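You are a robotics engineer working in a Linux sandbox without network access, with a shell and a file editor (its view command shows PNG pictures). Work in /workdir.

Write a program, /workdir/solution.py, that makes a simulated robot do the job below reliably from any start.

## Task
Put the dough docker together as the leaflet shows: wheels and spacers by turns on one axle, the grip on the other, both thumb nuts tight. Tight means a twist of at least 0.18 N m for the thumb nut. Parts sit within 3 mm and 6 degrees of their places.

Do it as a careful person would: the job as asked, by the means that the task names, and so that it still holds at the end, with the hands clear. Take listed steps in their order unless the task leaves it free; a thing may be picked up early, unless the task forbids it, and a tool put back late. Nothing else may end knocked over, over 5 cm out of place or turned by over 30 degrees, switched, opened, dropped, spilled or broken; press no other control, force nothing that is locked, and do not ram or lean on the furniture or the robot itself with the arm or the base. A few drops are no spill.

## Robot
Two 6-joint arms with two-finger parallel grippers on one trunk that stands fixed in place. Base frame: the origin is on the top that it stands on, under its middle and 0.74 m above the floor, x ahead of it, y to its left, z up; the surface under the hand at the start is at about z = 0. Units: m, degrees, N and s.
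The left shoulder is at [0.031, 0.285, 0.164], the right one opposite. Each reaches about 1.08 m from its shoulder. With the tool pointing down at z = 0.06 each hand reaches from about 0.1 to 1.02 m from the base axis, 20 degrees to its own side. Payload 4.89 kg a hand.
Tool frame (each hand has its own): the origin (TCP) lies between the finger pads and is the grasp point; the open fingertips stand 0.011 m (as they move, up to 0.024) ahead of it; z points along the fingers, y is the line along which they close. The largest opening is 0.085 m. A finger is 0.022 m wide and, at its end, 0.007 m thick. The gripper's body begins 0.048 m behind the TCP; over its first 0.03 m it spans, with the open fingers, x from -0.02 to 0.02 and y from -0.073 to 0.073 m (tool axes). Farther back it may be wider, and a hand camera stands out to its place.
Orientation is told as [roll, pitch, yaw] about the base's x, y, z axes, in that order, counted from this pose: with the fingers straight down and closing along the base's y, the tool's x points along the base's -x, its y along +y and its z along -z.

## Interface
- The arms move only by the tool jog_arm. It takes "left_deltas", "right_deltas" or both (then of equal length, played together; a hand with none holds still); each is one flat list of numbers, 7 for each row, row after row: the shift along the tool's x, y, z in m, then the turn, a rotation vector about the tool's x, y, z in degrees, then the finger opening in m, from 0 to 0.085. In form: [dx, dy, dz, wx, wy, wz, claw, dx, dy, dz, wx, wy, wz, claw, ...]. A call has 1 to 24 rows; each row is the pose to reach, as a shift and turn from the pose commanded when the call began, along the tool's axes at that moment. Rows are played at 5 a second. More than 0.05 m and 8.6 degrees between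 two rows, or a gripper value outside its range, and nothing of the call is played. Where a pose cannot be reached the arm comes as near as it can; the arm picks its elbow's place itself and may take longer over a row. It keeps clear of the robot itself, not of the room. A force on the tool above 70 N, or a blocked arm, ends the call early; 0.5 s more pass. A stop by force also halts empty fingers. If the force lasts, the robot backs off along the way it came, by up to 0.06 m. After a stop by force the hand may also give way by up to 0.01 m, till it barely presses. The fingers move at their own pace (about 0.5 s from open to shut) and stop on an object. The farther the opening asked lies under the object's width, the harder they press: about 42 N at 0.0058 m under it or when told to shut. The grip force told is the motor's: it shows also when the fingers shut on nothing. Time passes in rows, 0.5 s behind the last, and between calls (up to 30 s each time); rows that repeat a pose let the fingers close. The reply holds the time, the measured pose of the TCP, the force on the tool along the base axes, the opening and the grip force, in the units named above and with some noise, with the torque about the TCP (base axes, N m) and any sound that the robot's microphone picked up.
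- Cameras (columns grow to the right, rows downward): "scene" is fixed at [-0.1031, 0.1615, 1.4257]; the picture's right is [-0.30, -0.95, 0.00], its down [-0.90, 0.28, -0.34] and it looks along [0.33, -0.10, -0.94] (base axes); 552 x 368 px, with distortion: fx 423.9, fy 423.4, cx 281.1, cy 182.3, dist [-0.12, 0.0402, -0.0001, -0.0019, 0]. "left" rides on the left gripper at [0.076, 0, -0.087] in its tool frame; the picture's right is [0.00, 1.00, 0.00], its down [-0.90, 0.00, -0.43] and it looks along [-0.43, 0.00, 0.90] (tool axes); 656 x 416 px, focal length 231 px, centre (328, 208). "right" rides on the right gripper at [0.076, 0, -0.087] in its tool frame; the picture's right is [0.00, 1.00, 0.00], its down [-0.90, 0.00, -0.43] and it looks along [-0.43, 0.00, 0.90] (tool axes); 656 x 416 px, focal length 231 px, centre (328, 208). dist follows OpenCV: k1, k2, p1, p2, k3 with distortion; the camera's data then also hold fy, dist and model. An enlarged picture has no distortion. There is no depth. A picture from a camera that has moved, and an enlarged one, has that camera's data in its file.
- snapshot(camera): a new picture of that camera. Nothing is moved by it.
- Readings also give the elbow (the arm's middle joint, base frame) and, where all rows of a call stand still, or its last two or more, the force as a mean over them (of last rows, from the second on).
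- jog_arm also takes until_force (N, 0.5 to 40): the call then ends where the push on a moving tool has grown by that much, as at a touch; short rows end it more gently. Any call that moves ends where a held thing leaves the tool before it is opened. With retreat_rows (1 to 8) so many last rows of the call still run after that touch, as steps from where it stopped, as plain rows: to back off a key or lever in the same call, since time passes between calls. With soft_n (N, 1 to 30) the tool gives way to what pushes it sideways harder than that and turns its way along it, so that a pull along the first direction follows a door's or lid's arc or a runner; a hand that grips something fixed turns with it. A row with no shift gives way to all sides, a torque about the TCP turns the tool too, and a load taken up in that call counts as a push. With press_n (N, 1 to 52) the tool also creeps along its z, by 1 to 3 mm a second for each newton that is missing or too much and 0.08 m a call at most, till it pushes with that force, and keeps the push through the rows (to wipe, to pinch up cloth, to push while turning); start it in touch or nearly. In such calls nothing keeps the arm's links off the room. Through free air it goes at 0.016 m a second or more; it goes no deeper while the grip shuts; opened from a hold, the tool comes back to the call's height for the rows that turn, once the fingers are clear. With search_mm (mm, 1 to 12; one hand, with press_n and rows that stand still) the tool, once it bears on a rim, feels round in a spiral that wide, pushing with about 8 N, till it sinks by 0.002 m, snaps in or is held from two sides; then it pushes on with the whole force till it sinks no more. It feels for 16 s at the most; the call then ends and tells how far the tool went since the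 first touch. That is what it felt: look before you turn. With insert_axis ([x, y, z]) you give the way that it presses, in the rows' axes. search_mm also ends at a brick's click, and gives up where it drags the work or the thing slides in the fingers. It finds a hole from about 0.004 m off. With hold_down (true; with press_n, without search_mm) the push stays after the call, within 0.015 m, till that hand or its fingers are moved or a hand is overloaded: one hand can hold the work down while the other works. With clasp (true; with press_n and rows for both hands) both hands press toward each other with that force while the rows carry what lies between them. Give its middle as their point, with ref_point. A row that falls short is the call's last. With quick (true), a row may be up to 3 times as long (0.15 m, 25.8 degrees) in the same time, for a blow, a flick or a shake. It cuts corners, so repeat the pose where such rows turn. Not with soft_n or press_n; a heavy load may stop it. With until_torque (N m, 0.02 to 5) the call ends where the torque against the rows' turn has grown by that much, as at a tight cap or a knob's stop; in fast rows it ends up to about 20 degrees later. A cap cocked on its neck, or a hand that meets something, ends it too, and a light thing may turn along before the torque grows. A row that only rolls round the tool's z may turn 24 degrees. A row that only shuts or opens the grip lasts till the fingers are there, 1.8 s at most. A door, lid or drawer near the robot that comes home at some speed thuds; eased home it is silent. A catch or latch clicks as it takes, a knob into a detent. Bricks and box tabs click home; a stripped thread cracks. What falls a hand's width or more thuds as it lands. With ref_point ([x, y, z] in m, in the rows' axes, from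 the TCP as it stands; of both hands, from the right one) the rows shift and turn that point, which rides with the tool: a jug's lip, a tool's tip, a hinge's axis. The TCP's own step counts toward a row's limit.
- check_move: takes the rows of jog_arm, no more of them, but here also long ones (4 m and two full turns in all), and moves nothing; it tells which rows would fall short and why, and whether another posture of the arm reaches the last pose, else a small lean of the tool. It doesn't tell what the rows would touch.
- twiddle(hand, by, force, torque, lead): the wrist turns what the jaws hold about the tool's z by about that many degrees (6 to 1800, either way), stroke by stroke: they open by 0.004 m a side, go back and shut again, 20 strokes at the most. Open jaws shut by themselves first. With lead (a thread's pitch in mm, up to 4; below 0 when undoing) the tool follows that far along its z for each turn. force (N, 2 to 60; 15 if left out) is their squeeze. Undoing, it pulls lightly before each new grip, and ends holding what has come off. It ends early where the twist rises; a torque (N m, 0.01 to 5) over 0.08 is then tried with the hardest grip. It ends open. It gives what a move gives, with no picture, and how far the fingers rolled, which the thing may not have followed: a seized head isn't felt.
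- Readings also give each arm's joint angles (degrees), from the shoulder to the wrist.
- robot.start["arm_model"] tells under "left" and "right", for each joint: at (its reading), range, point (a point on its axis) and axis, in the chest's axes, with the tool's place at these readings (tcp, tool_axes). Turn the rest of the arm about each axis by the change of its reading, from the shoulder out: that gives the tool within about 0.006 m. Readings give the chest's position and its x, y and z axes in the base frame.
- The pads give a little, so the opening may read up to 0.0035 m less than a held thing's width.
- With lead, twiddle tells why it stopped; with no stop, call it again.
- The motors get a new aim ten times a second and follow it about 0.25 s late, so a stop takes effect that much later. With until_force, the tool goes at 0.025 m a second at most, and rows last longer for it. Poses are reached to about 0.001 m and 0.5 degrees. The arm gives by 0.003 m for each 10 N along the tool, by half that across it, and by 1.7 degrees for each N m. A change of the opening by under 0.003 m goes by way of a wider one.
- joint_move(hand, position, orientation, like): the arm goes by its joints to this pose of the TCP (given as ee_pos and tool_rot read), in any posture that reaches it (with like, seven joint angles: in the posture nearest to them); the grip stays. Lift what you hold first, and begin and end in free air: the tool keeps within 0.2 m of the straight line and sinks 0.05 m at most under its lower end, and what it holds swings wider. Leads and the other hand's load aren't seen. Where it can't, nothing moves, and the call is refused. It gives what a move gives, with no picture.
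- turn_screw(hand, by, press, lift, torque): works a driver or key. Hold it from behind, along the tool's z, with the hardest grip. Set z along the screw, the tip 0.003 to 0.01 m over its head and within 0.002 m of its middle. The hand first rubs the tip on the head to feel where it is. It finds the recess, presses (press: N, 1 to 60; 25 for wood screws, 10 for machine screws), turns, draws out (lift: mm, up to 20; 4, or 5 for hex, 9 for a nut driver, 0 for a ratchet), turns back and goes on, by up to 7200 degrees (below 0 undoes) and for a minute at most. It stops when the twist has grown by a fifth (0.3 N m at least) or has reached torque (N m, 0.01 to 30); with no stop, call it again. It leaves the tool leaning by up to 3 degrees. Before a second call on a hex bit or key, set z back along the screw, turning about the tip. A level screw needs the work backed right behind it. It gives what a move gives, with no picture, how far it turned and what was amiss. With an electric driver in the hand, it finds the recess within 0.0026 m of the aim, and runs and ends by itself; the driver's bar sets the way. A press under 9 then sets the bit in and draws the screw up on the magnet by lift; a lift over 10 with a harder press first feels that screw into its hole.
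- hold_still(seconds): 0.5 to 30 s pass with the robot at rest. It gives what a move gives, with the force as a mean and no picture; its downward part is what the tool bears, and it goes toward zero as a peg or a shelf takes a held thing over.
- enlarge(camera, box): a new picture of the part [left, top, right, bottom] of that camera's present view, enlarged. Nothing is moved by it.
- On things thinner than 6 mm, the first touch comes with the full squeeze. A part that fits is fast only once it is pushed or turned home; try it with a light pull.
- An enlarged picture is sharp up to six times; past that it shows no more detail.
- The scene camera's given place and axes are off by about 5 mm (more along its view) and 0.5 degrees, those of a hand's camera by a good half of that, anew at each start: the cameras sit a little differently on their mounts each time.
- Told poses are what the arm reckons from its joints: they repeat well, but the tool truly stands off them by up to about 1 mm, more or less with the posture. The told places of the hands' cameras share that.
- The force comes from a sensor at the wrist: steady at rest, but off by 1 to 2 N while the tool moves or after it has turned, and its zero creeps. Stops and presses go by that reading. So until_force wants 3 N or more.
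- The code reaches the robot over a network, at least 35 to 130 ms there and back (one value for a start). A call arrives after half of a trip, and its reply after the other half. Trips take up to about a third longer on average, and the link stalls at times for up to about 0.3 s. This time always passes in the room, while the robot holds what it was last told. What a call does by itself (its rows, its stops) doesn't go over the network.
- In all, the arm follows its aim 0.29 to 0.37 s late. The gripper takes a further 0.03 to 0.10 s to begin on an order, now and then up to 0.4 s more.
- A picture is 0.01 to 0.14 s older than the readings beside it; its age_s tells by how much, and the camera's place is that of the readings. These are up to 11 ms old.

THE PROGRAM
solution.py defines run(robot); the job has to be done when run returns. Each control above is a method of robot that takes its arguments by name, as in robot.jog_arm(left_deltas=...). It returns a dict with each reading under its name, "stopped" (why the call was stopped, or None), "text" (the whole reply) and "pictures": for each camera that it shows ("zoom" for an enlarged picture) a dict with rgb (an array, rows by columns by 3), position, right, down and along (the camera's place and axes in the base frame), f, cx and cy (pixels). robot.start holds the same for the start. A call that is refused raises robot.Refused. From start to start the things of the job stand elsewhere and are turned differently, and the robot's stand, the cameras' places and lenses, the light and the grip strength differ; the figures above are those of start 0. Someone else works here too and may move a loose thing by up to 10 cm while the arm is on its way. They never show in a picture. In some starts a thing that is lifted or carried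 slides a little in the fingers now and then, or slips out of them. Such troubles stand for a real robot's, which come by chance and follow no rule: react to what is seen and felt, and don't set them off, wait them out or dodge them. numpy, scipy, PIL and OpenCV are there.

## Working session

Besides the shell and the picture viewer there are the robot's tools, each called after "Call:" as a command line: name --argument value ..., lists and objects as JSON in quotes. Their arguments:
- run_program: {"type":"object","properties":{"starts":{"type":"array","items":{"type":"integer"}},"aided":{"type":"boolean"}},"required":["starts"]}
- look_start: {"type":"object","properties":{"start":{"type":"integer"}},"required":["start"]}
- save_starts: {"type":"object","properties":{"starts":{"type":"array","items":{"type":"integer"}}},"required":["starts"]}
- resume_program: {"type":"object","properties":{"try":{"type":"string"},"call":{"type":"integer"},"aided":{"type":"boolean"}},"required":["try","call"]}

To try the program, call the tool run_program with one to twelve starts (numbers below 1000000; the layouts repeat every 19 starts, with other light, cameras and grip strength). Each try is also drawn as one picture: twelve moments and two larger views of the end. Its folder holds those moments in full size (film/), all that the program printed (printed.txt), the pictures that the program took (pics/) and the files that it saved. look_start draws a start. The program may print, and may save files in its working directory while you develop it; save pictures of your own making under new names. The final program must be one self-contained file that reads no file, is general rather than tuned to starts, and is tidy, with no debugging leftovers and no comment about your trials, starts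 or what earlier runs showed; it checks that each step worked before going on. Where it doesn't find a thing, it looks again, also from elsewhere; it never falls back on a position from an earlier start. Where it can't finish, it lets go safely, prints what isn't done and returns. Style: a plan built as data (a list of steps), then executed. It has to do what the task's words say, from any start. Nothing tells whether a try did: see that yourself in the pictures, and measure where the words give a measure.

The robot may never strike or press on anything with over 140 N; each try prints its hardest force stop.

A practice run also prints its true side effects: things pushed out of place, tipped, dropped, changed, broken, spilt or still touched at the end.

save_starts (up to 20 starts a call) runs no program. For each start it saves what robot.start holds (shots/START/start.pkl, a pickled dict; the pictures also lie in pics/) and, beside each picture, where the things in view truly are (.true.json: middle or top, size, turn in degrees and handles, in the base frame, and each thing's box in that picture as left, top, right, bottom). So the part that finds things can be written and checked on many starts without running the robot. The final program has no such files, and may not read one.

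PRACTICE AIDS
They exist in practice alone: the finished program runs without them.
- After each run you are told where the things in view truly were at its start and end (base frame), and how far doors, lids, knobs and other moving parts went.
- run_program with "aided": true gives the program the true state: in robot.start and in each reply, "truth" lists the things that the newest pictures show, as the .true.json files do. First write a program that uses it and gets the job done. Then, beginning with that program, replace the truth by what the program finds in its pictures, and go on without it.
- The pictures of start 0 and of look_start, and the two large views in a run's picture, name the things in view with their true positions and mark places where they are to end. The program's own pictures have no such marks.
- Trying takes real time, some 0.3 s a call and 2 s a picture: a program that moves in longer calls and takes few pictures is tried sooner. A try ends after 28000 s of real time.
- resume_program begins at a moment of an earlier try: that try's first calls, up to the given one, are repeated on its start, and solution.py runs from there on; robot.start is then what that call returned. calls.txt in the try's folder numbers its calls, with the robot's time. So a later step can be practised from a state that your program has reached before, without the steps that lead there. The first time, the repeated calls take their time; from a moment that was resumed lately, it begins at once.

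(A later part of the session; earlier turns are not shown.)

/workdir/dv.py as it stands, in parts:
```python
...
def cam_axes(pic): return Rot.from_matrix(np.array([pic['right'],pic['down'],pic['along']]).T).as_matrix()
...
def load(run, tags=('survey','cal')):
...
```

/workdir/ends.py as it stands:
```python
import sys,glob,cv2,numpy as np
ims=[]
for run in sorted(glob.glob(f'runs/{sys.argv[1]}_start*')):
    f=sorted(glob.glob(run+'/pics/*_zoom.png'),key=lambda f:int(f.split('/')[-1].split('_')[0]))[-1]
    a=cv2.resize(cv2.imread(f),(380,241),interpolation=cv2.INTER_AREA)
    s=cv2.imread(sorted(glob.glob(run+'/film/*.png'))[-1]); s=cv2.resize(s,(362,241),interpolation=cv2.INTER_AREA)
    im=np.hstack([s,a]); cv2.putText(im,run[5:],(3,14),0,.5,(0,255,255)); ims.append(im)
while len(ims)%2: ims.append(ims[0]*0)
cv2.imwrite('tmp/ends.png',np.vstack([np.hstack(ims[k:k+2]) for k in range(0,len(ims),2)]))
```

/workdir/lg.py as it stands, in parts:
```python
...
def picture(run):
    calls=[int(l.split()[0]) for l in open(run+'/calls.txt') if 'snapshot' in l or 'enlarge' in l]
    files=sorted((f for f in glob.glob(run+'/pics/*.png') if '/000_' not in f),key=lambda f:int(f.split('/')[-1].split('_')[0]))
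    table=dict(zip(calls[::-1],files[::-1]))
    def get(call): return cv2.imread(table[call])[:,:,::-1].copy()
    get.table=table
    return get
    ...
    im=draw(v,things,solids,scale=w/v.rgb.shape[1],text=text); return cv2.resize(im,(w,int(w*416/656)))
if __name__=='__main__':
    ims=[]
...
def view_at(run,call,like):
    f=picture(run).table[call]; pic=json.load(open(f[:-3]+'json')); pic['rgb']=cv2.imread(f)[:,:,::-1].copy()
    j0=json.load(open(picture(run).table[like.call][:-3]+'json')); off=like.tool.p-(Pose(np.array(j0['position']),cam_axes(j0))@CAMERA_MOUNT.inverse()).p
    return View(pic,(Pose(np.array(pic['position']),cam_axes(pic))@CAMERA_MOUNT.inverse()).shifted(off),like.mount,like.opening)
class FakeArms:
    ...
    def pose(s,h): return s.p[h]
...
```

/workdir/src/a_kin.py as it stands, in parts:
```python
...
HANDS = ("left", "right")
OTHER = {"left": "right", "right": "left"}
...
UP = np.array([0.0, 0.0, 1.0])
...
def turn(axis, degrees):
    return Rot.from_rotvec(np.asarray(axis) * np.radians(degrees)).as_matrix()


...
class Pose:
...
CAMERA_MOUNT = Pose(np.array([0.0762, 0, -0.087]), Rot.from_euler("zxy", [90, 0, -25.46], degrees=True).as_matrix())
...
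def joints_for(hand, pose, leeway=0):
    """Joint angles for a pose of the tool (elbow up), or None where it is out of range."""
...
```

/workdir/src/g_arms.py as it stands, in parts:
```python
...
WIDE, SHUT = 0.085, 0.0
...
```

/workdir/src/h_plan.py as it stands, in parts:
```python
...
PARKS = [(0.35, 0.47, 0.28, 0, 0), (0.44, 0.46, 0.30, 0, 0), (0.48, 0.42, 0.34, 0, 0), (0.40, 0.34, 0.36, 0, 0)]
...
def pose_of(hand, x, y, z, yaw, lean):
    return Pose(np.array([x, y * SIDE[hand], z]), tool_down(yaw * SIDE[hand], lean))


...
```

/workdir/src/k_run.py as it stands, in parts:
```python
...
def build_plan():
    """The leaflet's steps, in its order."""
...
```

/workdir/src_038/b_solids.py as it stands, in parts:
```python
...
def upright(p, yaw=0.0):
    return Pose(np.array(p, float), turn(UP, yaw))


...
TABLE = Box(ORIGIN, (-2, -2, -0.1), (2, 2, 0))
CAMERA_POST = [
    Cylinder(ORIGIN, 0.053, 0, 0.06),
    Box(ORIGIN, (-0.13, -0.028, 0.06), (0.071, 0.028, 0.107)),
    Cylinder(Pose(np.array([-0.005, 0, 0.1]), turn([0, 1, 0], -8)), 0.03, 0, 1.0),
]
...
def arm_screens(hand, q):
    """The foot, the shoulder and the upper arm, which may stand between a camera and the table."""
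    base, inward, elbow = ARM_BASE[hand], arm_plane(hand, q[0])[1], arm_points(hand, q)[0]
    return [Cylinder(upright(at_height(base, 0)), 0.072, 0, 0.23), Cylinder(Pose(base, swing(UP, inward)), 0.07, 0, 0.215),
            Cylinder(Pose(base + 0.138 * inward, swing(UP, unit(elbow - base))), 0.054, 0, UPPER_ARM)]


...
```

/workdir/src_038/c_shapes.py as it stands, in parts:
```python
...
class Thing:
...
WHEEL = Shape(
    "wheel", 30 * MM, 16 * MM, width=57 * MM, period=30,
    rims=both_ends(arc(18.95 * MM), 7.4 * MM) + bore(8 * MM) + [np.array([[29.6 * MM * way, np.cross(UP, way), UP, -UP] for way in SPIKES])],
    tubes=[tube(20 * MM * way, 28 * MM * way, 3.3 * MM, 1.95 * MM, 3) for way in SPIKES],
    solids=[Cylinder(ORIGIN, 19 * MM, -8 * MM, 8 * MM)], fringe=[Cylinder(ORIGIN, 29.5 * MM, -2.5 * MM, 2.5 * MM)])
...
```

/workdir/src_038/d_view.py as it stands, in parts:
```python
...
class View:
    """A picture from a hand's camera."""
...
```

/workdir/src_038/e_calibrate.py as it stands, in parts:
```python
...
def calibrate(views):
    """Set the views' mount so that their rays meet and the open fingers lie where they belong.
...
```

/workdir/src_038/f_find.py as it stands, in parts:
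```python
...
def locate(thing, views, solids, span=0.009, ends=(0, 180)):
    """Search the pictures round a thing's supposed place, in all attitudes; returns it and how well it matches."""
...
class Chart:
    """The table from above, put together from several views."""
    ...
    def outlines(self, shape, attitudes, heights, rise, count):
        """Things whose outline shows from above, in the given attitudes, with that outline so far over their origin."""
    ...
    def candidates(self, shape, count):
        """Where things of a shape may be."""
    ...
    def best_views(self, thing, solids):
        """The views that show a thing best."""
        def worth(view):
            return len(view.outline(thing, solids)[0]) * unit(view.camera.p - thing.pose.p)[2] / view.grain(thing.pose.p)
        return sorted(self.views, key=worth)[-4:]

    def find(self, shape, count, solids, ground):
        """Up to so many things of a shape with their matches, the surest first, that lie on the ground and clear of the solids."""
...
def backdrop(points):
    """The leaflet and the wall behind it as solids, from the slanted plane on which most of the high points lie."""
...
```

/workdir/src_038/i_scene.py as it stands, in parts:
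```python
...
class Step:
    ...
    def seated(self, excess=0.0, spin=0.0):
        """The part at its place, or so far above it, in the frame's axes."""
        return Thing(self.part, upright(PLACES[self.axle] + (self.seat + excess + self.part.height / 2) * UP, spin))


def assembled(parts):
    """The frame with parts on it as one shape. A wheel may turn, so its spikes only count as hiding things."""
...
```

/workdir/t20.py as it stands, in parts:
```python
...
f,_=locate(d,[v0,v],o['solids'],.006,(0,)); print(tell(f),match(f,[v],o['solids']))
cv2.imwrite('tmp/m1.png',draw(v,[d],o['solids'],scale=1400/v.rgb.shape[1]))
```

```bash
cd /workdir; python3 ends.py 042; cat src/i_scene.py src/f_find.py
```

```text
# ---------------------------------------------------------------- what is known of the table

PLACES = {**AXLES, "axles": np.zeros(3)}
RAILS = np.array([-15 * MM, 85 * MM, 0])  # where the side plate lies on its board
PITCH, THREAD = MM, 6 * MM  # a nut takes the thread this far above its seat
ENOUGH = 70  # a picture with fewer samples of a large thing's edges tells nothing sure


class Lost(Setback):
    """A thing is not where it was last seen."""


@dataclass(frozen=True)
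class Step:
    action: str
    part: Shape
    axle: str
    seat: float  # the height of the part's underside after the step

    def __str__(self):
        return f"{self.action.replace('_', ' ')}: {self.part.name}, {self.axle}, {self.seat / MM:.0f} mm up"

    @property
    def low(self):
        """How far down the part's underside is brought in the hand, at the most."""
        return self.seat + (THREAD - 2 * MM if self.part is NUT else 0)

    @property
    def caught(self):
        """A part whose underside stays above this height is caught on top of its axle."""
        return max(self.low, THREADED) + 4.5 * MM

    def seated(self, excess=0.0, spin=0.0):
        """The part at its place, or so far above it, in the frame's axes."""
        return Thing(self.part, upright(PLACES[self.axle] + (self.seat + excess + self.part.height / 2) * UP, spin))


def assembled(parts):
    """The frame with parts on it as one shape. A wheel may turn, so its spikes only count as hiding things."""
    if not parts:
        return FRAME
    rims, tubes, solids = list(FRAME.rims), list(FRAME.tubes), list(FRAME.solids)
    for part in parts:
        spiked = part.shape is WHEEL
        rims += [edge + np.outer([1, 0, 0, 0], part.pose.p) for edge in part.shape.rims[:-1 if spiked else None]]
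        tubes += [] if spiked else [bar + np.r_[part.pose.p, np.zeros(5)] for bar in part.shape.tubes]
        solids += part.solids()
    return replace(FRAME, name="docker", rims=rims, tubes=tubes, solids=solids)


def surroundings(thing, margin=0.008):
    """Points all round a thing."""
    return thing.pose.p + (thing.shape.size + margin) * np.vstack([SPIKES, UP, -UP])


class Scene:
    """Where the things were last seen."""

    def __init__(self, backdrop_solids):
        self.furniture = CAMERA_POST + backdrop_solids
        self.boards, self.loose, self.doubtful = [], [], []
        self.docker = None
        self.fitted = {}  # for each step begun, its part on the frame, in the frame's axes

    def solids(self, *but):
        things = [thing for thing in (*self.boards, self.docker, *self.loose) if thing and thing not in but]
        return [TABLE, *self.furniture, *(solid for thing in things for solid in thing.solids())]

    def place(self, step):
        return self.docker.pose @ upright(PLACES[step.axle])

    def note(self, step, part):
        """Note how a step's part sits on the frame; None if it does not."""
        self.fitted = {key: value for key, value in {**self.fitted, step: part}.items() if value}
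        self.docker.shape = assembled(self.fitted.values())

    def excess(self, step):
        """How far a step's part is above its seat."""
        return self.fitted[step].pose.p[2] - step.seated().pose.p[2]

    def take_stock(self, views, wanted):
        """Find the docker and the wanted numbers of loose parts anew; returns whether all were surely found."""
        chart, solids, ground = Chart(views, self.furniture), list(self.furniture), [TABLE]
        docker = assembled(self.fitted.values())
        found, sure, self.doubtful = {}, True, []
        for shape, count in {BOARD: 2, docker: 1, **wanted}.items():
            matches = chart.find(shape, count, solids, ground) if count else []
            found[shape] = [thing for thing, _ in matches]
            self.doubtful += [thing for thing, score in matches if score < SURE]
            sure &= sum(score >= SURE for _, score in matches) == count
            (ground if shape is BOARD else solids).extend(solid for thing in found[shape] for solid in thing.solids())
        rails = [board.pose.out(RAILS) for board in self.boards if board.shape is PEG_BOARD] + [plate.pose.p for plate in found[PLATE]]
        self.boards = with_rails(found[BOARD], rails[0]) if rails and found[BOARD] else found[BOARD]
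        self.docker = next(iter(found[docker]), self.docker)
        self.loose = [part for shape in wanted for part in found[shape]]
        return sure

    def track(self, views, covers=(), ends=(0,)):
        """Measure the docker's pose anew; returns whether the newest picture shows enough of it for that."""
        solids = self.solids(self.docker) + list(covers)
        if len(views[-1].outline(self.docker, solids)[0]) < ENOUGH:
            return False
        found, _ = locate(self.docker, views, solids, 0.006, ends)
        if match(found, views[-1:], solids) < LIKELY:
            raise Lost("the frame is not where it was")
        self.docker.pose = found.pose
        return True

    def check_tall(self, view):
        """Make sure that the things that a hand could run into still stand where they did, as far as they are in sight."""
        for thing in [self.docker] + [part for part in self.loose if part.shape is GRIP]:
            solids = self.solids(thing)
            if len(view.outline(thing, solids)[0]) >= ENOUGH and match(settle(thing, [view], solids), [view], solids) < GONE:
                raise Lost(f"the {thing.shape.name} has been moved")


def with_rails(boards, place):
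    """The boards, with the rails and the peg on the one where the rails come nearest to a place."""
    board, pose = min(((board, board.pose @ upright([0, 0, 0], end)) for board in boards for end in (0, 180)),
                      key=lambda option: np.linalg.norm(option[1].out(RAILS) - place))
    return [Thing(PEG_BOARD, pose) if other is board else other for other in boards]


# ---------------------------------------------------------------- where exactly a thing is

CLEAR, SURE, FAIR, LIKELY, GONE = 0.65, 0.45, 0.33, 0.3, 0.15  # matches
LOOSE = (0.01, 0.01, 0.01, 15, 15, 15)
LEVEL = (0.01, 0.01, 0.01, 0.2, 0.2, 15)
ON_TABLE = (0.01, 0.01, 0.001, 0.15, 0.15, 15)
ON_AXLE = (0.0003, 0.0003, 0.005, 1, 1, 15)
IN_HAND = (0.003, 0.0003, 0.001, 1, 4, 2)
SLIDE = 0.024  # the grip may slide down this far between the pads


def tilted(tilts, spacing):
    """Rotations that lean z by each of the tilts, to sides about so many degrees apart on the sphere."""
    return [turn(heading(side), tilt) for tilt in tilts
            for side in np.linspace(0, 360, max(1, round(360 * np.sin(np.radians(tilt)) / spacing)), endpoint=False)]


def attitudes(thing, ends):
    """The rotations in which a thing like this may lie; a long, flat one may be turned by any of the ends."""
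    shape = thing.shape
    if shape is WHEEL:
        return [R @ turn(UP, spin) for R in tilted((0, 15, 30), 14) for spin in range(0, 30, 6)]
    if shape is SPACER:
        return tilted(range(0, 91, 18), 20)
    if shape is NUT:
        return tilted(range(0, 181, 20), 22) + [turn(UP, spin) for spin in (10, 20)]
    if shape is GRIP:
        lying = [turn(UP, spin) @ thing.pose.R for spin in range(-12, 13, 3)]
        return [np.eye(3)] + [R @ turn(np.cross(UP, R.T @ UP), tilt) for R in lying for tilt in (-7, 0, 7)]
    return [turn(UP, end + spin) @ thing.pose.R for end in ends for spin in np.arange(-6, 6.1, 1.5)]


def settle(thing, views, solids):
    """Refine a thing's pose; what is all but level is taken to be level."""
    if thing.shape.stands:
        return refine(Thing(thing.shape, upright(at_height(thing.pose.p, 0), bearing(thing.pose.R[:, 0]))), views, solids, ON_TABLE)
    thing = refine(thing, views, solids, LOOSE)
    for end in (UP, -UP):
        if angle(thing.axis, end) < 12:
            level = refine(Thing(thing.shape, Pose(thing.pose.p, swing(thing.axis, end) @ thing.pose.R)), views, solids, LEVEL)
            if match(level, views, solids) > match(thing, views, solids) - 0.07:
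                return level
    return thing


def locate(thing, views, solids, span=0.009, ends=(0, 180)):
    """Search the pictures round a thing's supposed place, in all attitudes; returns it and how well it matches."""
    guesses = [thing] + [Thing(thing.shape, Pose(thing.pose.p, R)) for R in attitudes(thing, ends)]
    step = max(span / 6, MM)
    shifts = grid(step, span, span, 0 if thing.shape.stands else span)
    guesses = [thing] + shortlist(guesses, shifts, views, solids, step / 2, len(guesses) // 4 + 5)
    found, score = best_match([settle(guess, views, solids) for guess in guesses[:6]], views, solids)
    if GONE < score < CLEAR:
        return best_match([found] + [settle(guess, views, solids) for guess in guesses[6:]], views, solids)
    return found, score


def best_match(things, views, solids):
    return max(((thing, match(thing, views, solids)) for thing in things), key=lambda entry: entry[1])


def locate_in_hand(held, view):
    """A held part as it now lies in the tool's axes, and how well that matches; it may have slid or swung between the pads."""
    views = [view.at_hand()]
    expected, score = best_match([refine(held, views, [], IN_HAND)], views, [])
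    guesses = [Pose(np.zeros(3), turn([0, 1, 0], tilt)) @ held.pose for tilt in range(-48, 49, 8)]
    guesses += [held.pose.shifted(-share * SLIDE * held.axis) for share in (0.4, 0.6, 0.8, 1) if held.shape is GRIP]
    shifts = grid(1.5 * MM, 0.012, 0, 0.012)
    slid = [refine(shortlist([Thing(held.shape, pose)], shifts, views, [], MM, 1)[0], views, [], IN_HAND) for pose in guesses]
    other, other_score = best_match(slid, views, [])
    return (other, other_score) if other_score > score + 0.08 else (expected, score)


def locate_on_axle(part, views, solids):
    """A part at its place on an axle or anywhere above it, and how well that matches."""
    spins = range(0, 30, 3) if part.shape.period == 30 else (0,)
    guesses = [Thing(part.shape, Pose(part.pose.p, turn(UP, spin) @ part.pose.R)) for spin in spins]
    rises = np.arange(-2 * MM, STUD_TOP - part.pose.p[2] + part.shape.height / 2, MM)[:, None] * UP
    found = shortlist(guesses, rises, views, solids, MM / 2, 3) + shortlist(guesses, rises[:5], views, solids, MM / 2, 2)
    return best_match([refine(guess, views, solids, ON_AXLE) for guess in found], views, solids)


# ---------------------------------------------------------------- what lies where on the table

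CELL = 0.002
CHART = np.stack(np.meshgrid(CELL * np.arange(-10, 310), CELL * np.arange(-290, 310), indexing="ij"), axis=-1)


def chart_at(z):
    return np.dstack([CHART, np.full(CHART.shape[:2], z)])


def clear_pixels(view, solids):
    """Per pixel, whether the table is in sight there."""
    rows, columns = view.rgb.shape[:2]
    pixels = np.stack(np.meshgrid(np.arange(1.5, columns, 4), np.arange(1.5, rows, 4)), axis=-1)
    rays = view.rays(pixels.reshape(-1, 2))
    ground = view.camera.p + rays * (view.camera.p[2] / np.maximum(-rays[:, 2:], 0.3))
    clear = (rays[:, 2] < -0.45) & ~hidden(ground, view.camera.p, [*view.screens, *solids])
    return cv2.resize(cv2.erode(clear.reshape(pixels.shape[:2]).astype(np.float32), np.ones((3, 3))), (columns, rows))


def peaks(score, least, count):
    """The cells of the highest separate peaks of a map."""
    cells = np.argwhere((score == ndimage.maximum_filter(score, 11)) & (score > least))
    return sorted(map(tuple, cells), key=lambda cell: -score[cell])[:count]


def apart(things, distance):
    """The things without those that lie near an earlier one, as seen from above."""
    kept = []
    for thing in things:
        if all(np.linalg.norm((thing.pose.p - other.pose.p)[:2]) > distance for other in kept):
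            kept.append(thing)
    return kept


def disc(radius):
    return (np.hypot(*np.ogrid[-25:26, -25:26]) * CELL <= radius).astype(np.float32)


class Chart:
    """The table from above, put together from several views."""

    def __init__(self, views, solids):
        self.views = views
        self.clear = [clear_pixels(view, solids) for view in views]
        self.redness, self.yellowness, self.brightness = np.moveaxis(self.tints(), -1, 0)
        self.spectra = {}

    def layers(self, z):
        """For each view, where a level plane lies in its picture, and how much the view counts there."""
        points = chart_at(z)
        for view, clear in zip(self.views, self.clear):
            pixels, sight = view.project(points), unit(view.camera.p - points)
            yield view, pixels, (lookup(clear, pixels) > 0.99) * sight[..., 2] ** 3

    def tints(self):
        """Redness, yellowness and brightness, each against the bare table's."""
        stack = []
        for view, pixels, weight in self.layers(0.018):
            red, green, blue = np.moveaxis(np.log(lookup(view.rgb, pixels) + 8.0), -1, 0)
            tint = np.dstack([red - green, green - blue, green]).astype(np.float32)
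            seen = tint[weight > 0.25]
            if len(seen) > 2000:
                tint -= np.median(seen[seen[:, 1] >= np.median(seen[:, 1])], axis=0)
                stack.append(np.where(weight[..., None] > 0.25, tint, np.inf))
        stack = np.sort(stack, axis=0)
        count = np.isfinite(stack).sum(axis=0, keepdims=True)
        middle = sum(np.take_along_axis(stack, np.maximum(count - k, 0) // 2 % len(stack), axis=0)[0] for k in (0, 1)) / 2
        return np.where(np.isfinite(middle), middle, 0)

    def spectrum(self, z):
        """The Fourier transform of the edges that the views agree on at a height."""
        if z not in self.spectra:
            total, weights = 0, 0.7
            for view, pixels, weight in self.layers(z):
                dy, dx = slopes(lookup(view.rgb.astype(np.float32), pixels), 0.9)
                weight = weight * cv2.erode((weight > 0).astype(np.uint8), np.ones((5, 5)))
                total, weights = total + edge_field(dx, dy, 2 * view.floor) * weight[..., None], weights + weight
            self.spectra[z] = fft.fft2((total @ [1, 1j] / weights).astype(np.complex64))
        return self.spectra[z]

    def blobs(self, shape, mask, inner, outer, count):
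        """Small things, where a mask fills a disc and leaves a ring round it empty."""
        ring = disc(outer + 0.008) - disc(outer)
        score = cv2.filter2D(mask.astype(np.float32), -1, disc(inner) / disc(inner).sum() - ring / ring.sum())
        return [Thing(shape, upright([*CHART[cell], 0.013])) for cell in peaks(cv2.GaussianBlur(score, (0, 0), 1.5), 0.2, count)]

    def outlines(self, shape, attitudes, heights, rise, count):
        """Things whose outline shows from above, in the given attitudes, with that outline so far over their origin."""
        best, choice = np.zeros(CHART.shape[:2]), np.zeros((*CHART.shape[:2], 2), int)
        for k, R in enumerate(attitudes):
            places, tangents = Thing(shape, Pose(np.zeros(3), R)).edges(100 * UP)
            level = np.abs(places[:, 2] - rise) < 0.003
            stamp = np.zeros(CHART.shape[:2], np.complex64)
            np.add.at(stamp, tuple(np.round(places[level, :2] / CELL).astype(int).T), -doubled(unit(tangents[level, :2])) @ [1, 1j])
            stamp = np.conj(fft.fft2(stamp)) / level.sum()
            for z in heights:
                score = fft.ifft2(self.spectrum(z) * stamp).real
                choice[score > best], best = (k, heights.index(z)), np.maximum(score, best)
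        return [Thing(shape, Pose(np.r_[CHART[cell], heights[choice[cell][1]] - rise], attitudes[choice[cell][0]]))
                for cell in peaks(best, 0.12, count)]

    def candidates(self, shape, count):
        """Where things of a shape may be."""
        spins = [turn(UP, spin) for spin in range(0, 180, 3)]
        plain = (self.redness < -0.08) & (self.yellowness < -0.14)
        if shape is WHEEL:
            return self.blobs(shape, plain & (self.brightness > -0.3), 0.02, 0.033, count)
        if shape is SPACER:
            return self.blobs(shape, (self.redness > 0.33) & (self.yellowness < 0.12), 0.009, 0.018, count)
        if shape is NUT:
            masks = (self.redness < -0.06) & (self.brightness < -0.25), (self.redness < 0.06) & (self.brightness < -0.55)
            return apart([blob for mask in masks for blob in self.blobs(shape, mask, 0.011, 0.019, count)], 0.006)
        if shape is GRIP:
            return (self.outlines(shape, [np.eye(3)], (0.103, 0.115), shape.height / 2, count)
                    + self.outlines(shape, [R @ turn([0, 1, 0], 90) for R in spins], (0.016, 0.028), 0, count))
        if shape is PLATE:
            return self.outlines(shape, spins, (0.005, 0.016, 0.028), shape.height / 2, count)
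        if shape is BOARD:
            return self.outlines(shape, spins, (BOARD_TOP,), BOARD_TOP, count)
        on_top = self.outlines(PLATE, spins, (SHOULDER + PLATE.height,), PLATE.height / 2, count) if shape is not FRAME else []
        return [Thing(shape, Pose(at_height(found.pose.p, 0), found.pose.R))
                for found in self.outlines(FRAME, spins, (0.005,), BASE_TOP, count) + on_top]

    def best_views(self, thing, solids):
        """The views that show a thing best."""
        def worth(view):
            return len(view.outline(thing, solids)[0]) * unit(view.camera.p - thing.pose.p)[2] / view.grain(thing.pose.p)
        return sorted(self.views, key=worth)[-4:]

    def find(self, shape, count, solids, ground):
        """Up to so many things of a shape with their matches, the surest first, that lie on the ground and clear of the solids."""
        def free(thing, solids, radius):
            return shape.stands or gap_to_solids(np.r_[thing.pose.p, radius][None], solids) > 0

        guesses = [guess for guess in self.candidates(shape, count + 2) if free(guess, solids, 2 * MM)]
        scores = dict(locate(guess, self.best_views(guess, solids), solids, 0.012) for guess in guesses)
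        found = [thing for thing in sorted(scores, key=scores.get, reverse=True)
                 if scores[thing] > LIKELY and free(thing, solids, 2 * MM) and free(thing, ground, -2 * MM)]
        return [(thing, scores[thing]) for thing in apart(found, 0.9 * shape.size)[:count]]


def backdrop(points):
    """The leaflet and the wall behind it as solids, from the slanted plane on which most of the high points lie."""
    points = points[(points[:, 2] > 0.02) & (points[:, 0] > 0.25)]
    best = points[:0]
    for corners in np.random.default_rng(0).choice(points, (400, 3)) if len(points) else []:
        normal = unit(np.cross(*(corners[1:] - corners[0])))
        near = points[np.abs((points - corners[0]) @ normal) < 0.004]
        if 0.2 < abs(normal[2]) < 0.85 and len(near) > len(best):
            best = near
    if len(best) < 20:
        raise Setback("the leaflet was not seen")
    middle = best.mean(axis=0)
    normal = np.linalg.svd(best - middle, full_matrices=False)[2][2]
    normal *= np.sign(normal[2])
    sideways = unit(np.cross(normal, UP))
    upward = np.cross(sideways, normal)
    face = Pose(middle - middle[2] / upward[2] * upward, np.column_stack([upward, sideways, normal]))
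    low, high = np.percentile(face.into(best), [1, 99], axis=0) + [[-0.03], [0.03]]
    length = max(high[0], 0.33)
    return [Box(face, (0, low[1], -0.15), (length, high[1], 0)),
            Box(upright(at_height(face.out([length, 0, 0]), 0), bearing(upward)), (0.04, -2, 0), (1, 2, 2))]
```

View /workdir/runs/042_start190/film.png

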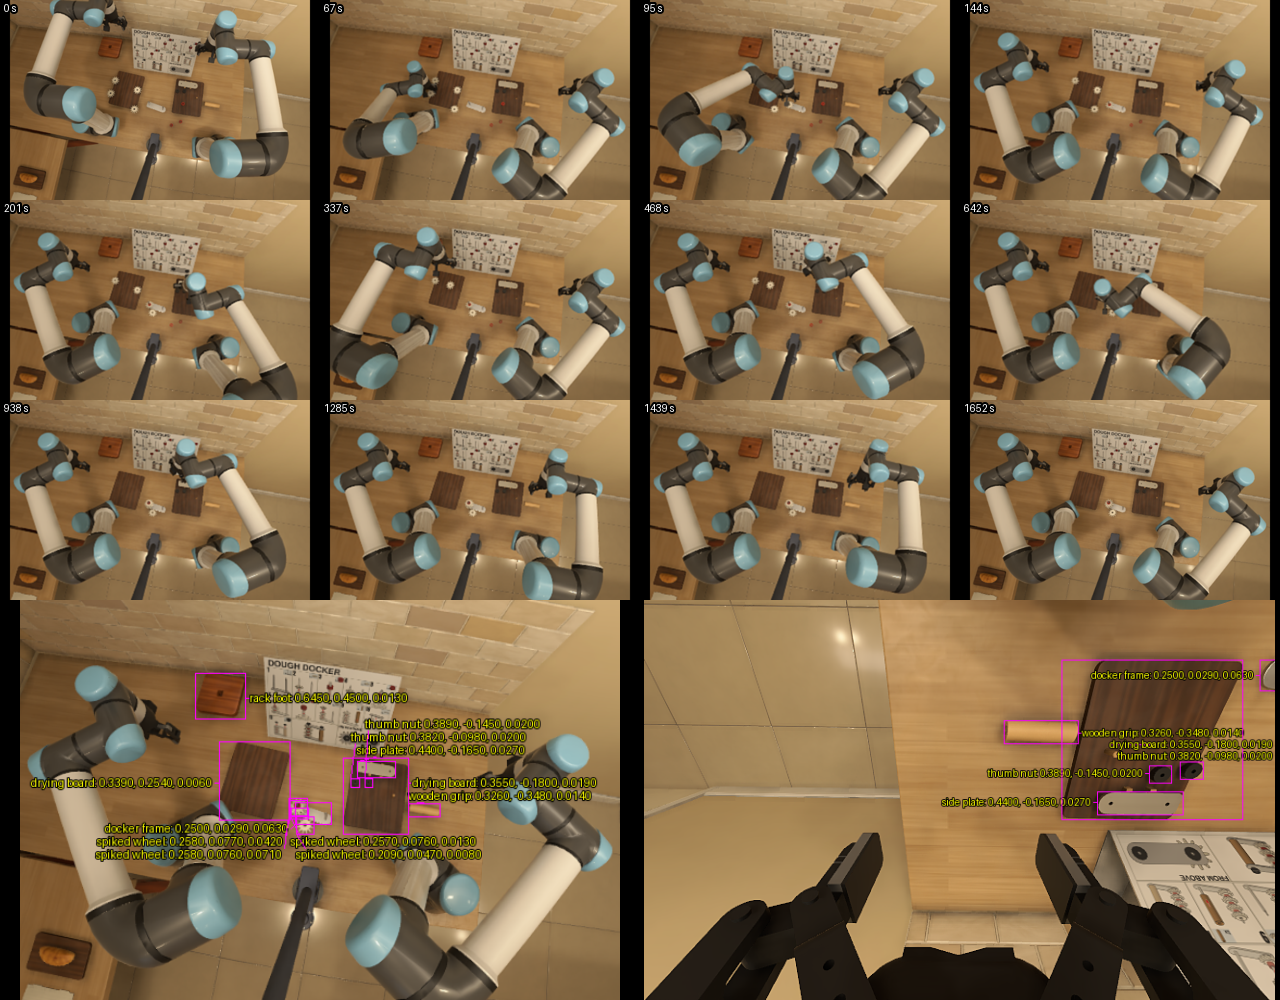

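Call:
save_starts --starts '[190]'

```text
shots/190: start.pkl, pics/000_scene.true.json, pics/000_right.true.json, pics/000_left.true.json
```

```bash
cd /workdir && ls runs/042_start190/pics | grep png | tr '\n' ' '; cat src/d_view.py | sed -n 1,157p; ls t*.py | tr '\n' ' '
```

```text
000_left.png 000_right.png 000_scene.png 003_left.png 004_right.png 007_left.png 008_right.png 010_left.png 011_right.png 014_left.png 015_right.png 017_left.png 018_right.png 020_left.png 021_right.png 027_left.png 028_zoom.png 032_zoom.png 036_zoom.png 046_zoom.png 049_zoom.png 050_zoom.png 060_zoom.png 067_right.png 068_zoom.png 071_zoom.png 075_zoom.png 084_zoom.png 088_zoom.png 089_zoom.png 097_zoom.png 1001_right.png 1004_right.png 1007_right.png 1010_right.png 1015_left.png 1018_left.png 1021_left.png 1024_left.png 1027_left.png 1031_left.png 1036_right.png 1039_right.png 1042_right.png 1045_right.png 1048_right.png 1051_right.png 105_left.png 106_zoom.png 109_zoom.png 113_zoom.png 126_left.png 129_left.png 132_left.png 136_left.png 139_left.png 142_left.png 148_right.png 151_right.png 154_right.png 158_right.png 161_right.png 164_right.png 170_left.png 173_left.png 176_left.png 179_left.png 183_left.png 186_left.png 191_right.png 194_right.png 198_right.png 201_right.png 204_right.png 207_right.png 213_zoom.png 216_zoom.png 219_zoom.png 223_left.png 224_zoom.png 227_zoom.png 230_zoom.png 237_left.png 240_left.png 243_left.png 246_left.png 249_left.png 252_left.png 258_right.png 261_right.png 264_right.png 267_right.png 270_right.png 273_right.png 279_left.png 282_left.png 285_left.png 288_left.png 291_left.png 294_left.png 300_right.png 303_right.png 306_right.png 309_right.png 312_right.png 315_right.png 321_zoom.png 324_zoom.png 327_zoom.png 330_left.png 331_zoom.png 334_zoom.png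 338_zoom.png 346_zoom.png 349_zoom.png 350_zoom.png 358_zoom.png 363_right.png 364_zoom.png 367_zoom.png 370_zoom.png 379_zoom.png 382_zoom.png 383_zoom.png 390_zoom.png 398_left.png 399_zoom.png 402_zoom.png 405_zoom.png 413_zoom.png 416_zoom.png 417_zoom.png 425_zoom.png 430_right.png 431_zoom.png 434_zoom.png 437_zoom.png 445_zoom.png 448_zoom.png 449_zoom.png 457_zoom.png 464_left.png 467_left.png 470_left.png 473_left.png 477_left.png 480_left.png 485_right.png 488_right.png 491_right.png 494_right.png 497_right.png 500_right.png 506_left.png 509_left.png 512_left.png 515_left.png 518_left.png 521_left.png 526_right.png 529_right.png 532_right.png 535_right.png 538_right.png 541_right.png 548_left.png 552_left.png 555_left.png 558_left.png 561_left.png 564_left.png 569_right.png 572_right.png 575_right.png 578_right.png 581_right.png 584_right.png 590_left.png 593_left.png 596_left.png 599_left.png 602_left.png 605_left.png 610_right.png 613_right.png 616_right.png 619_right.png 622_right.png 625_right.png 632_left.png 635_left.png 638_left.png 641_left.png 644_left.png 647_left.png 652_right.png 655_right.png 658_right.png 661_right.png 664_right.png 667_right.png 673_left.png 676_left.png 679_left.png 682_left.png 685_left.png 688_left.png 693_right.png 696_right.png 699_right.png 702_right.png 705_right.png 708_right.png 715_left.png 718_left.png 721_left.png 724_left.png 727_left.png 730_left.png 735_right.png 738_right.png 741_right.png 744_right.png 747_right.png 750_right.png 756_left.png 759_left.png 762_left.png 765_left.png 768_left.png 771_left.png 776_right.png 779_right.png 782_right.png 785_right.png 788_right.png 791_right.png 798_left.png 801_left.png 804_left.png 807_left.png 810_left.png 813_left.png 818_right.png 821_right.png 824_right.png 827_right.png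 830_right.png 833_right.png 839_left.png 842_left.png 845_left.png 848_left.png 851_left.png 854_left.png 859_right.png 862_right.png 865_right.png 868_right.png 871_right.png 874_right.png 878_right.png 879_zoom.png 882_zoom.png 885_zoom.png 892_left.png 895_left.png 898_left.png 901_left.png 904_left.png 907_left.png 912_right.png 915_right.png 918_right.png 921_right.png 924_right.png 927_right.png 933_left.png 936_left.png 939_left.png 942_left.png 945_left.png 948_left.png 953_right.png 956_right.png 959_right.png 962_right.png 965_right.png 968_right.png 974_left.png 978_left.png 981_left.png 984_left.png 987_left.png 990_left.png 995_right.png 998_right.png 

# ---------------------------------------------------------------- pictures, and fitting a thing's edges to them

def lookup(image, pixels):
    """The image's values at an array of pixel places."""
    rows = pixels.reshape(len(pixels), -1, 2).astype(np.float32)
    values = cv2.remap(image, rows, None, cv2.INTER_LINEAR, borderMode=cv2.BORDER_CONSTANT)
    return values.reshape(pixels.shape[:-1] + image.shape[2:])


def slopes(rgb, blur=1.0):
    """The slope of each colour channel along the columns and along the rows."""
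    shades = np.log(rgb.astype(np.float32) + 20)
    shades -= 0.6 * shades.mean(axis=2, keepdims=True)  # colour tells more than brightness
    smooth = cv2.GaussianBlur(shades, (0, 0), blur)
    return [cv2.Sobel(smooth, cv2.CV_32F, *order, scale=1 / 8) for order in ((1, 0), (0, 1))]


def edge_field(du, dv, floor):
    """Per pixel, the doubled angle of the edge's normal as a vector, near 1 long on a clear edge."""
    uu, vv, uv = (du * du).sum(-1), (dv * dv).sum(-1), (du * dv).sum(-1)
    return np.stack([uu - vv, 2 * uv], axis=-1) / (uu + vv + floor ** 2)[..., None]


def doubled(normals):
    return np.stack([normals[:, 0] ** 2 - normals[:, 1] ** 2, 2 * normals[:, 0] * normals[:, 1]], axis=-1)


class View:
    """A picture from a hand's camera."""

    def __init__(self, picture, tool, mount, opening):
        self.rgb, self.focus = picture["rgb"], picture["f"]
        self.centre = np.array([picture["cx"], picture["cy"]]) - 0.5
        self.tool, self.mount, self.opening, self.screens = tool, mount, opening, finger_boxes(tool, opening)
        self.du, self.dv = slopes(self.rgb)
        self.floor = 2.5 * float(np.median(np.sqrt((self.du ** 2 + self.dv ** 2).sum(-1)))) + 0.001
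        self.field = edge_field(self.du, self.dv, self.floor)

    @property
    def camera(self):
        return self.tool @ self.mount

    def at_hand(self):
        """The same picture, told in the tool's axes."""
        view = copy.copy(self)
        view.tool, view.screens = ORIGIN, finger_boxes(ORIGIN, self.opening)
        return view

    def project(self, points):
        local = self.camera.into(points)
        return self.centre + self.focus * local[..., :2] / np.maximum(local[..., 2:], 1e-3)

    def rays(self, pixels):
        return unit(np.column_stack([(pixels - self.centre) / self.focus, np.ones(len(pixels))]) @ self.camera.R.T)

    def grain(self, point):
        """The size of a pixel at a point."""
        return max(self.camera.into(point)[2], 0.02) / self.focus

    def sees(self, points, solids=()):
        pixels = self.project(points)
        seen = np.all((pixels > 2) & (pixels < np.array(self.rgb.shape[1::-1]) - 3), axis=-1)
        seen[seen] = ~hidden(points[seen], self.camera.p, [*self.screens, *solids])
        return seen

    def outline(self, thing, solids=()):
        """Places, pixels and pixel normals of a thing's edges, as far as they are in sight."""
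        places, tangents = thing.edges(self.camera.p)
        seen = self.sees(places, solids)
        pixels = self.project(places[seen])
        along = unit(self.project(places[seen] + 1e-4 * tangents[seen]) - pixels)
        return places[seen], pixels, along[:, ::-1] * [1, -1]

    def nearest_edges(self, pixels, normals, reach):
        """How far along each normal the likeliest edge lies, in pixels, and how clear it is."""
        steps = np.linspace(-reach, reach, 2 * int(np.ceil(reach)) + 3)
        probes = pixels[:, None] + steps[:, None] * normals[:, None]
        du, dv = lookup(self.du, probes), lookup(self.dv, probes)
        nu, nv = normals.T[:, :, None, None]
        across, along = np.linalg.norm(du * nu + dv * nv, axis=-1), np.linalg.norm(du * nv - dv * nu, axis=-1)
        before, middle, after = across[:, :-2], across[:, 1:-1], across[:, 2:]
        clear = np.maximum(across - 1.5 * along, 0)[:, 1:-1] * ((middle >= before) & (middle > after))
        offsets = steps[1:-1] + (steps[1] - steps[0]) * (before - after) / np.minimum(2 * (before + after - 2 * middle), -1e-9)
        best = (np.arange(len(pixels)), np.argmax(np.sqrt(clear) * np.exp(-(steps[1:-1] / reach) ** 2), axis=1))
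        return np.clip(offsets[best], -reach, reach), clear[best] ** 2 / (clear[best] ** 2 + self.floor ** 2)


def nudged(pose, change):
    """A pose after a shift and a turn about its own origin (radians), both in the base's axes."""
    return Pose(pose.p + change[:3], Rot.from_rotvec(change[3:]).as_matrix() @ pose.R)


def refine(thing, views, solids, leeway, reaches=(2, 1.5, 1, 0.7, 0.5, 0.5)):
    """Draw a thing onto the edges near it. leeway: how far it may shift (m) and turn (degrees) along x, y and z."""
    stiffness = np.diag(1 / np.r_[leeway[:3], np.radians(leeway[3:])] ** 2)
    if not thing.shape.period:  # pictures tell nothing of a round thing's turn about its axis
        stiffness[3:, 3:] += 1e7 * np.outer(thing.axis, thing.axis)
    change = np.zeros(6)
    for reach in reaches:
        now = Thing(thing.shape, nudged(thing.pose, change))
        normal, pull = stiffness.copy(), -stiffness @ change
        for view in views:
            places, pixels, normals = view.outline(now, solids)
            if len(places) < 8:
                continue
            grain, camera = view.grain(now.pose.p), view.camera
            span = max(reach * MM / grain, 1.5 + reach / 2)
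            offsets, clear = view.nearest_edges(pixels, normals, span)
            local = camera.into(places)
            slope = np.column_stack([normals, -(normals * local[:, :2]).sum(1) / local[:, 2]])
            slope = (slope * view.focus / local[:, 2:]) @ camera.R.T
            rows = np.hstack([slope, np.cross(places - now.pose.p, slope)])
            weights = 0.2 * clear / (1 + (offsets / (0.5 * span)) ** 2) / (0.3 ** 2 + (0.15 * MM / grain) ** 2)
            normal += rows.T @ (rows * weights[:, None])
            pull += rows.T @ (offsets * weights)
        change = change + np.linalg.solve(normal, pull)
    return Thing(thing.shape, nudged(thing.pose, change))


def match(thing, views, solids):
    """The share of a thing's edges that the pictures bear out."""
    found = []
    for view in views:
        _, pixels, normals = view.outline(thing, solids)
        if len(pixels):
            allowed = max(0.4 * MM / view.grain(thing.pose.p), 0.8)
            offsets, clear = view.nearest_edges(pixels, normals, 1.5 * allowed + 0.5)
            found.extend(clear * (np.abs(offsets) < allowed))
    return sum(found) / max(len(found), 30)


def shortlist(guesses, shifts, views, solids, blur, keep):
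    """The few best of the guessed poses, which share one place, each at the best of the given shifts."""
    place = guesses[0].pose.p
    scores, counts = np.zeros((len(guesses), len(shifts))), np.zeros(len(guesses))
    for view in views:
        spread = max(blur / view.grain(place), 0.6)
        field = cv2.GaussianBlur(view.field, (0, 0), spread)
        moves = np.clip((view.project(place + shifts) - view.project(place)) / (2 * spread), -40, 40)
        low, high = np.floor(moves.min(axis=0)), np.ceil(moves.max(axis=0))
        offsets = 2 * spread * np.stack(np.meshgrid(*map(np.arange, low, high + 1)), axis=-1)
        for k, guess in enumerate(guesses):
            _, pixels, normals = view.outline(guess, solids)
            thin = slice(None, None, len(pixels) // 80 + 1)
            if len(pixels):
                found = lookup(field, pixels[thin] + offsets[:, :, None])
                scores[k] += lookup(np.tensordot(found, doubled(normals[thin]).astype(np.float32)), moves - low)
                counts[k] += len(pixels[thin])
    order = np.argsort(-scores.max(axis=1) / np.maximum(counts, 20))[:keep]
    return [Thing(guesses[k].shape, guesses[k].pose.shifted(shifts[scores[k].argmax()])) for k in order]


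def grid(step, *spans):
    """All shifts up to the spans along x, y and z."""
    return np.stack(np.meshgrid(*[step * np.arange(-round(span / step), round(span / step) + 1) for span in spans]), axis=-1).reshape(-1, 3)
t1.py t10.py t11.py t12.py t13.py t14.py t15.py t16.py t17.py t18.py t19.py t2.py t20.py t21.py t22.py t23.py t24.py t25.py t26.py t3.py t30.py t31.py t32.py t33.py t34.py t35.py t36.py t37.py t38.py t39.py t4.py t40.py t41.py t42.py t43.py t44.py t45.py t46.py t47.py t5.py t6.py t6b.py t7.py t8.py t9.py t_kin.py t_post.py tab.py 
```

```bash
cd /workdir && cat > t48.py <<'E'
from lg import *
import os
RUN='runs/042_start190'
def rebuild(run,start):
    st=pickle.load(open(f'shots/{start}/start.pkl','rb')); off={}
    for h in HANDS:
        pic=st['pictures'][h]; off[h]=np.array(pic['position'])-st[f'{h}_ee_pos']-cam_axes(pic)@CAMERA_MOUNT.R.T@CAMERA_MOUNT.p
    files=sorted((f for f in glob.glob(run+'/pics/*.png') if '/000_' not in f and 'zoom' not in f),key=lambda f:int(os.path.basename(f).split('_')[0]))
    def view(f,mount=CAMERA_MOUNT):
        h='left' if 'left' in f else 'right'; pic=json.load(open(f[:-3]+'json')); pic['rgb']=cv2.imread(f)[:,:,::-1].copy()
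        R=cam_axes(pic)@CAMERA_MOUNT.R.T; v=View(pic,Pose(pic['position']-off[h]-R@CAMERA_MOUNT.p,R),mount,WIDE); v.hand=h
        v.screens+=arm_screens(h,joints_for(h,v.tool,10))+arm_screens(OTHER[h],joints_for(OTHER[h],pose_of(OTHER[h],*PARKS[0])))
        return v
    first12=[view(f) for f in files[:12]]; mount={}; pts={}
    for h in HANDS: mount[h],pts[h]=calibrate([v for v in first12 if v.hand==h])
    def views(lo,hi): return [view(f,mount['left' if 'left' in f else 'right']) for f in files if lo<=int(os.path.basename(f).split('_')[0])<=hi]
    return views,backdrop(np.vstack(list(pts.values())))
if __name__=='__main__':
    views,back=rebuild(RUN,190); plan=build_plan()
    V=views(464,541); print(len(V))
    furn=CAMERA_POST+back; t0=time.time(); chart=Chart(V,furn); print('chart',time.time()-t0)
    docker=assembled([s.seated() for s in plan[:6]]); d=chart.find(docker,1,furn,[TABLE]); print([(t.pose.p,s) for t,s in d])
    solids=furn+d[0][0].solids()
    print([c.pose.p for c in chart.candidates(WHEEL,6)])
    g=Thing(WHEEL,upright([0.209,0.047,0.013])); t0=time.time(); f,s=locate(g,chart.best_views(g,solids),solids,0.012); print(f.pose.p*1000,s,time.time()-t0)
    plain=(chart.redness<-0.08)&(chart.yellowness<-0.14); m=plain&(chart.brightness>-0.3)
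    ims=[np.clip(128+x*250,0,255).astype(np.uint8) for x in (chart.redness,chart.yellowness,chart.brightness/2)]+[m.astype(np.uint8)*255]
    cv2.imwrite('tmp/m1.png',np.hstack([cv2.resize(i[60:220,250:370][::-1,::-1],None,fx=3,fy=3,interpolation=0) for i in ims]))
    t0=time.time(); o=chart.outlines(WHEEL,[turn(UP,s) for s in range(0,30,5)],(0.008,0.020),0,5); print([c.pose.p*1000 for c in o],time.time()-t0)
E
python3 t48.py; grep -n "WHEEL" src/c_shapes.py; sed -n '/^def wheel/,/^$/p' src/c_shapes.py
```

```text
24
chart 2.6648247241973877
[]
117:WHEEL = Shape(Traceback (most recent call last):
  File "/workdir/t48.py", line 23, in <module>
    solids=furn+d[0][0].solids()
                ~^^^
IndexError: list index out of range
```

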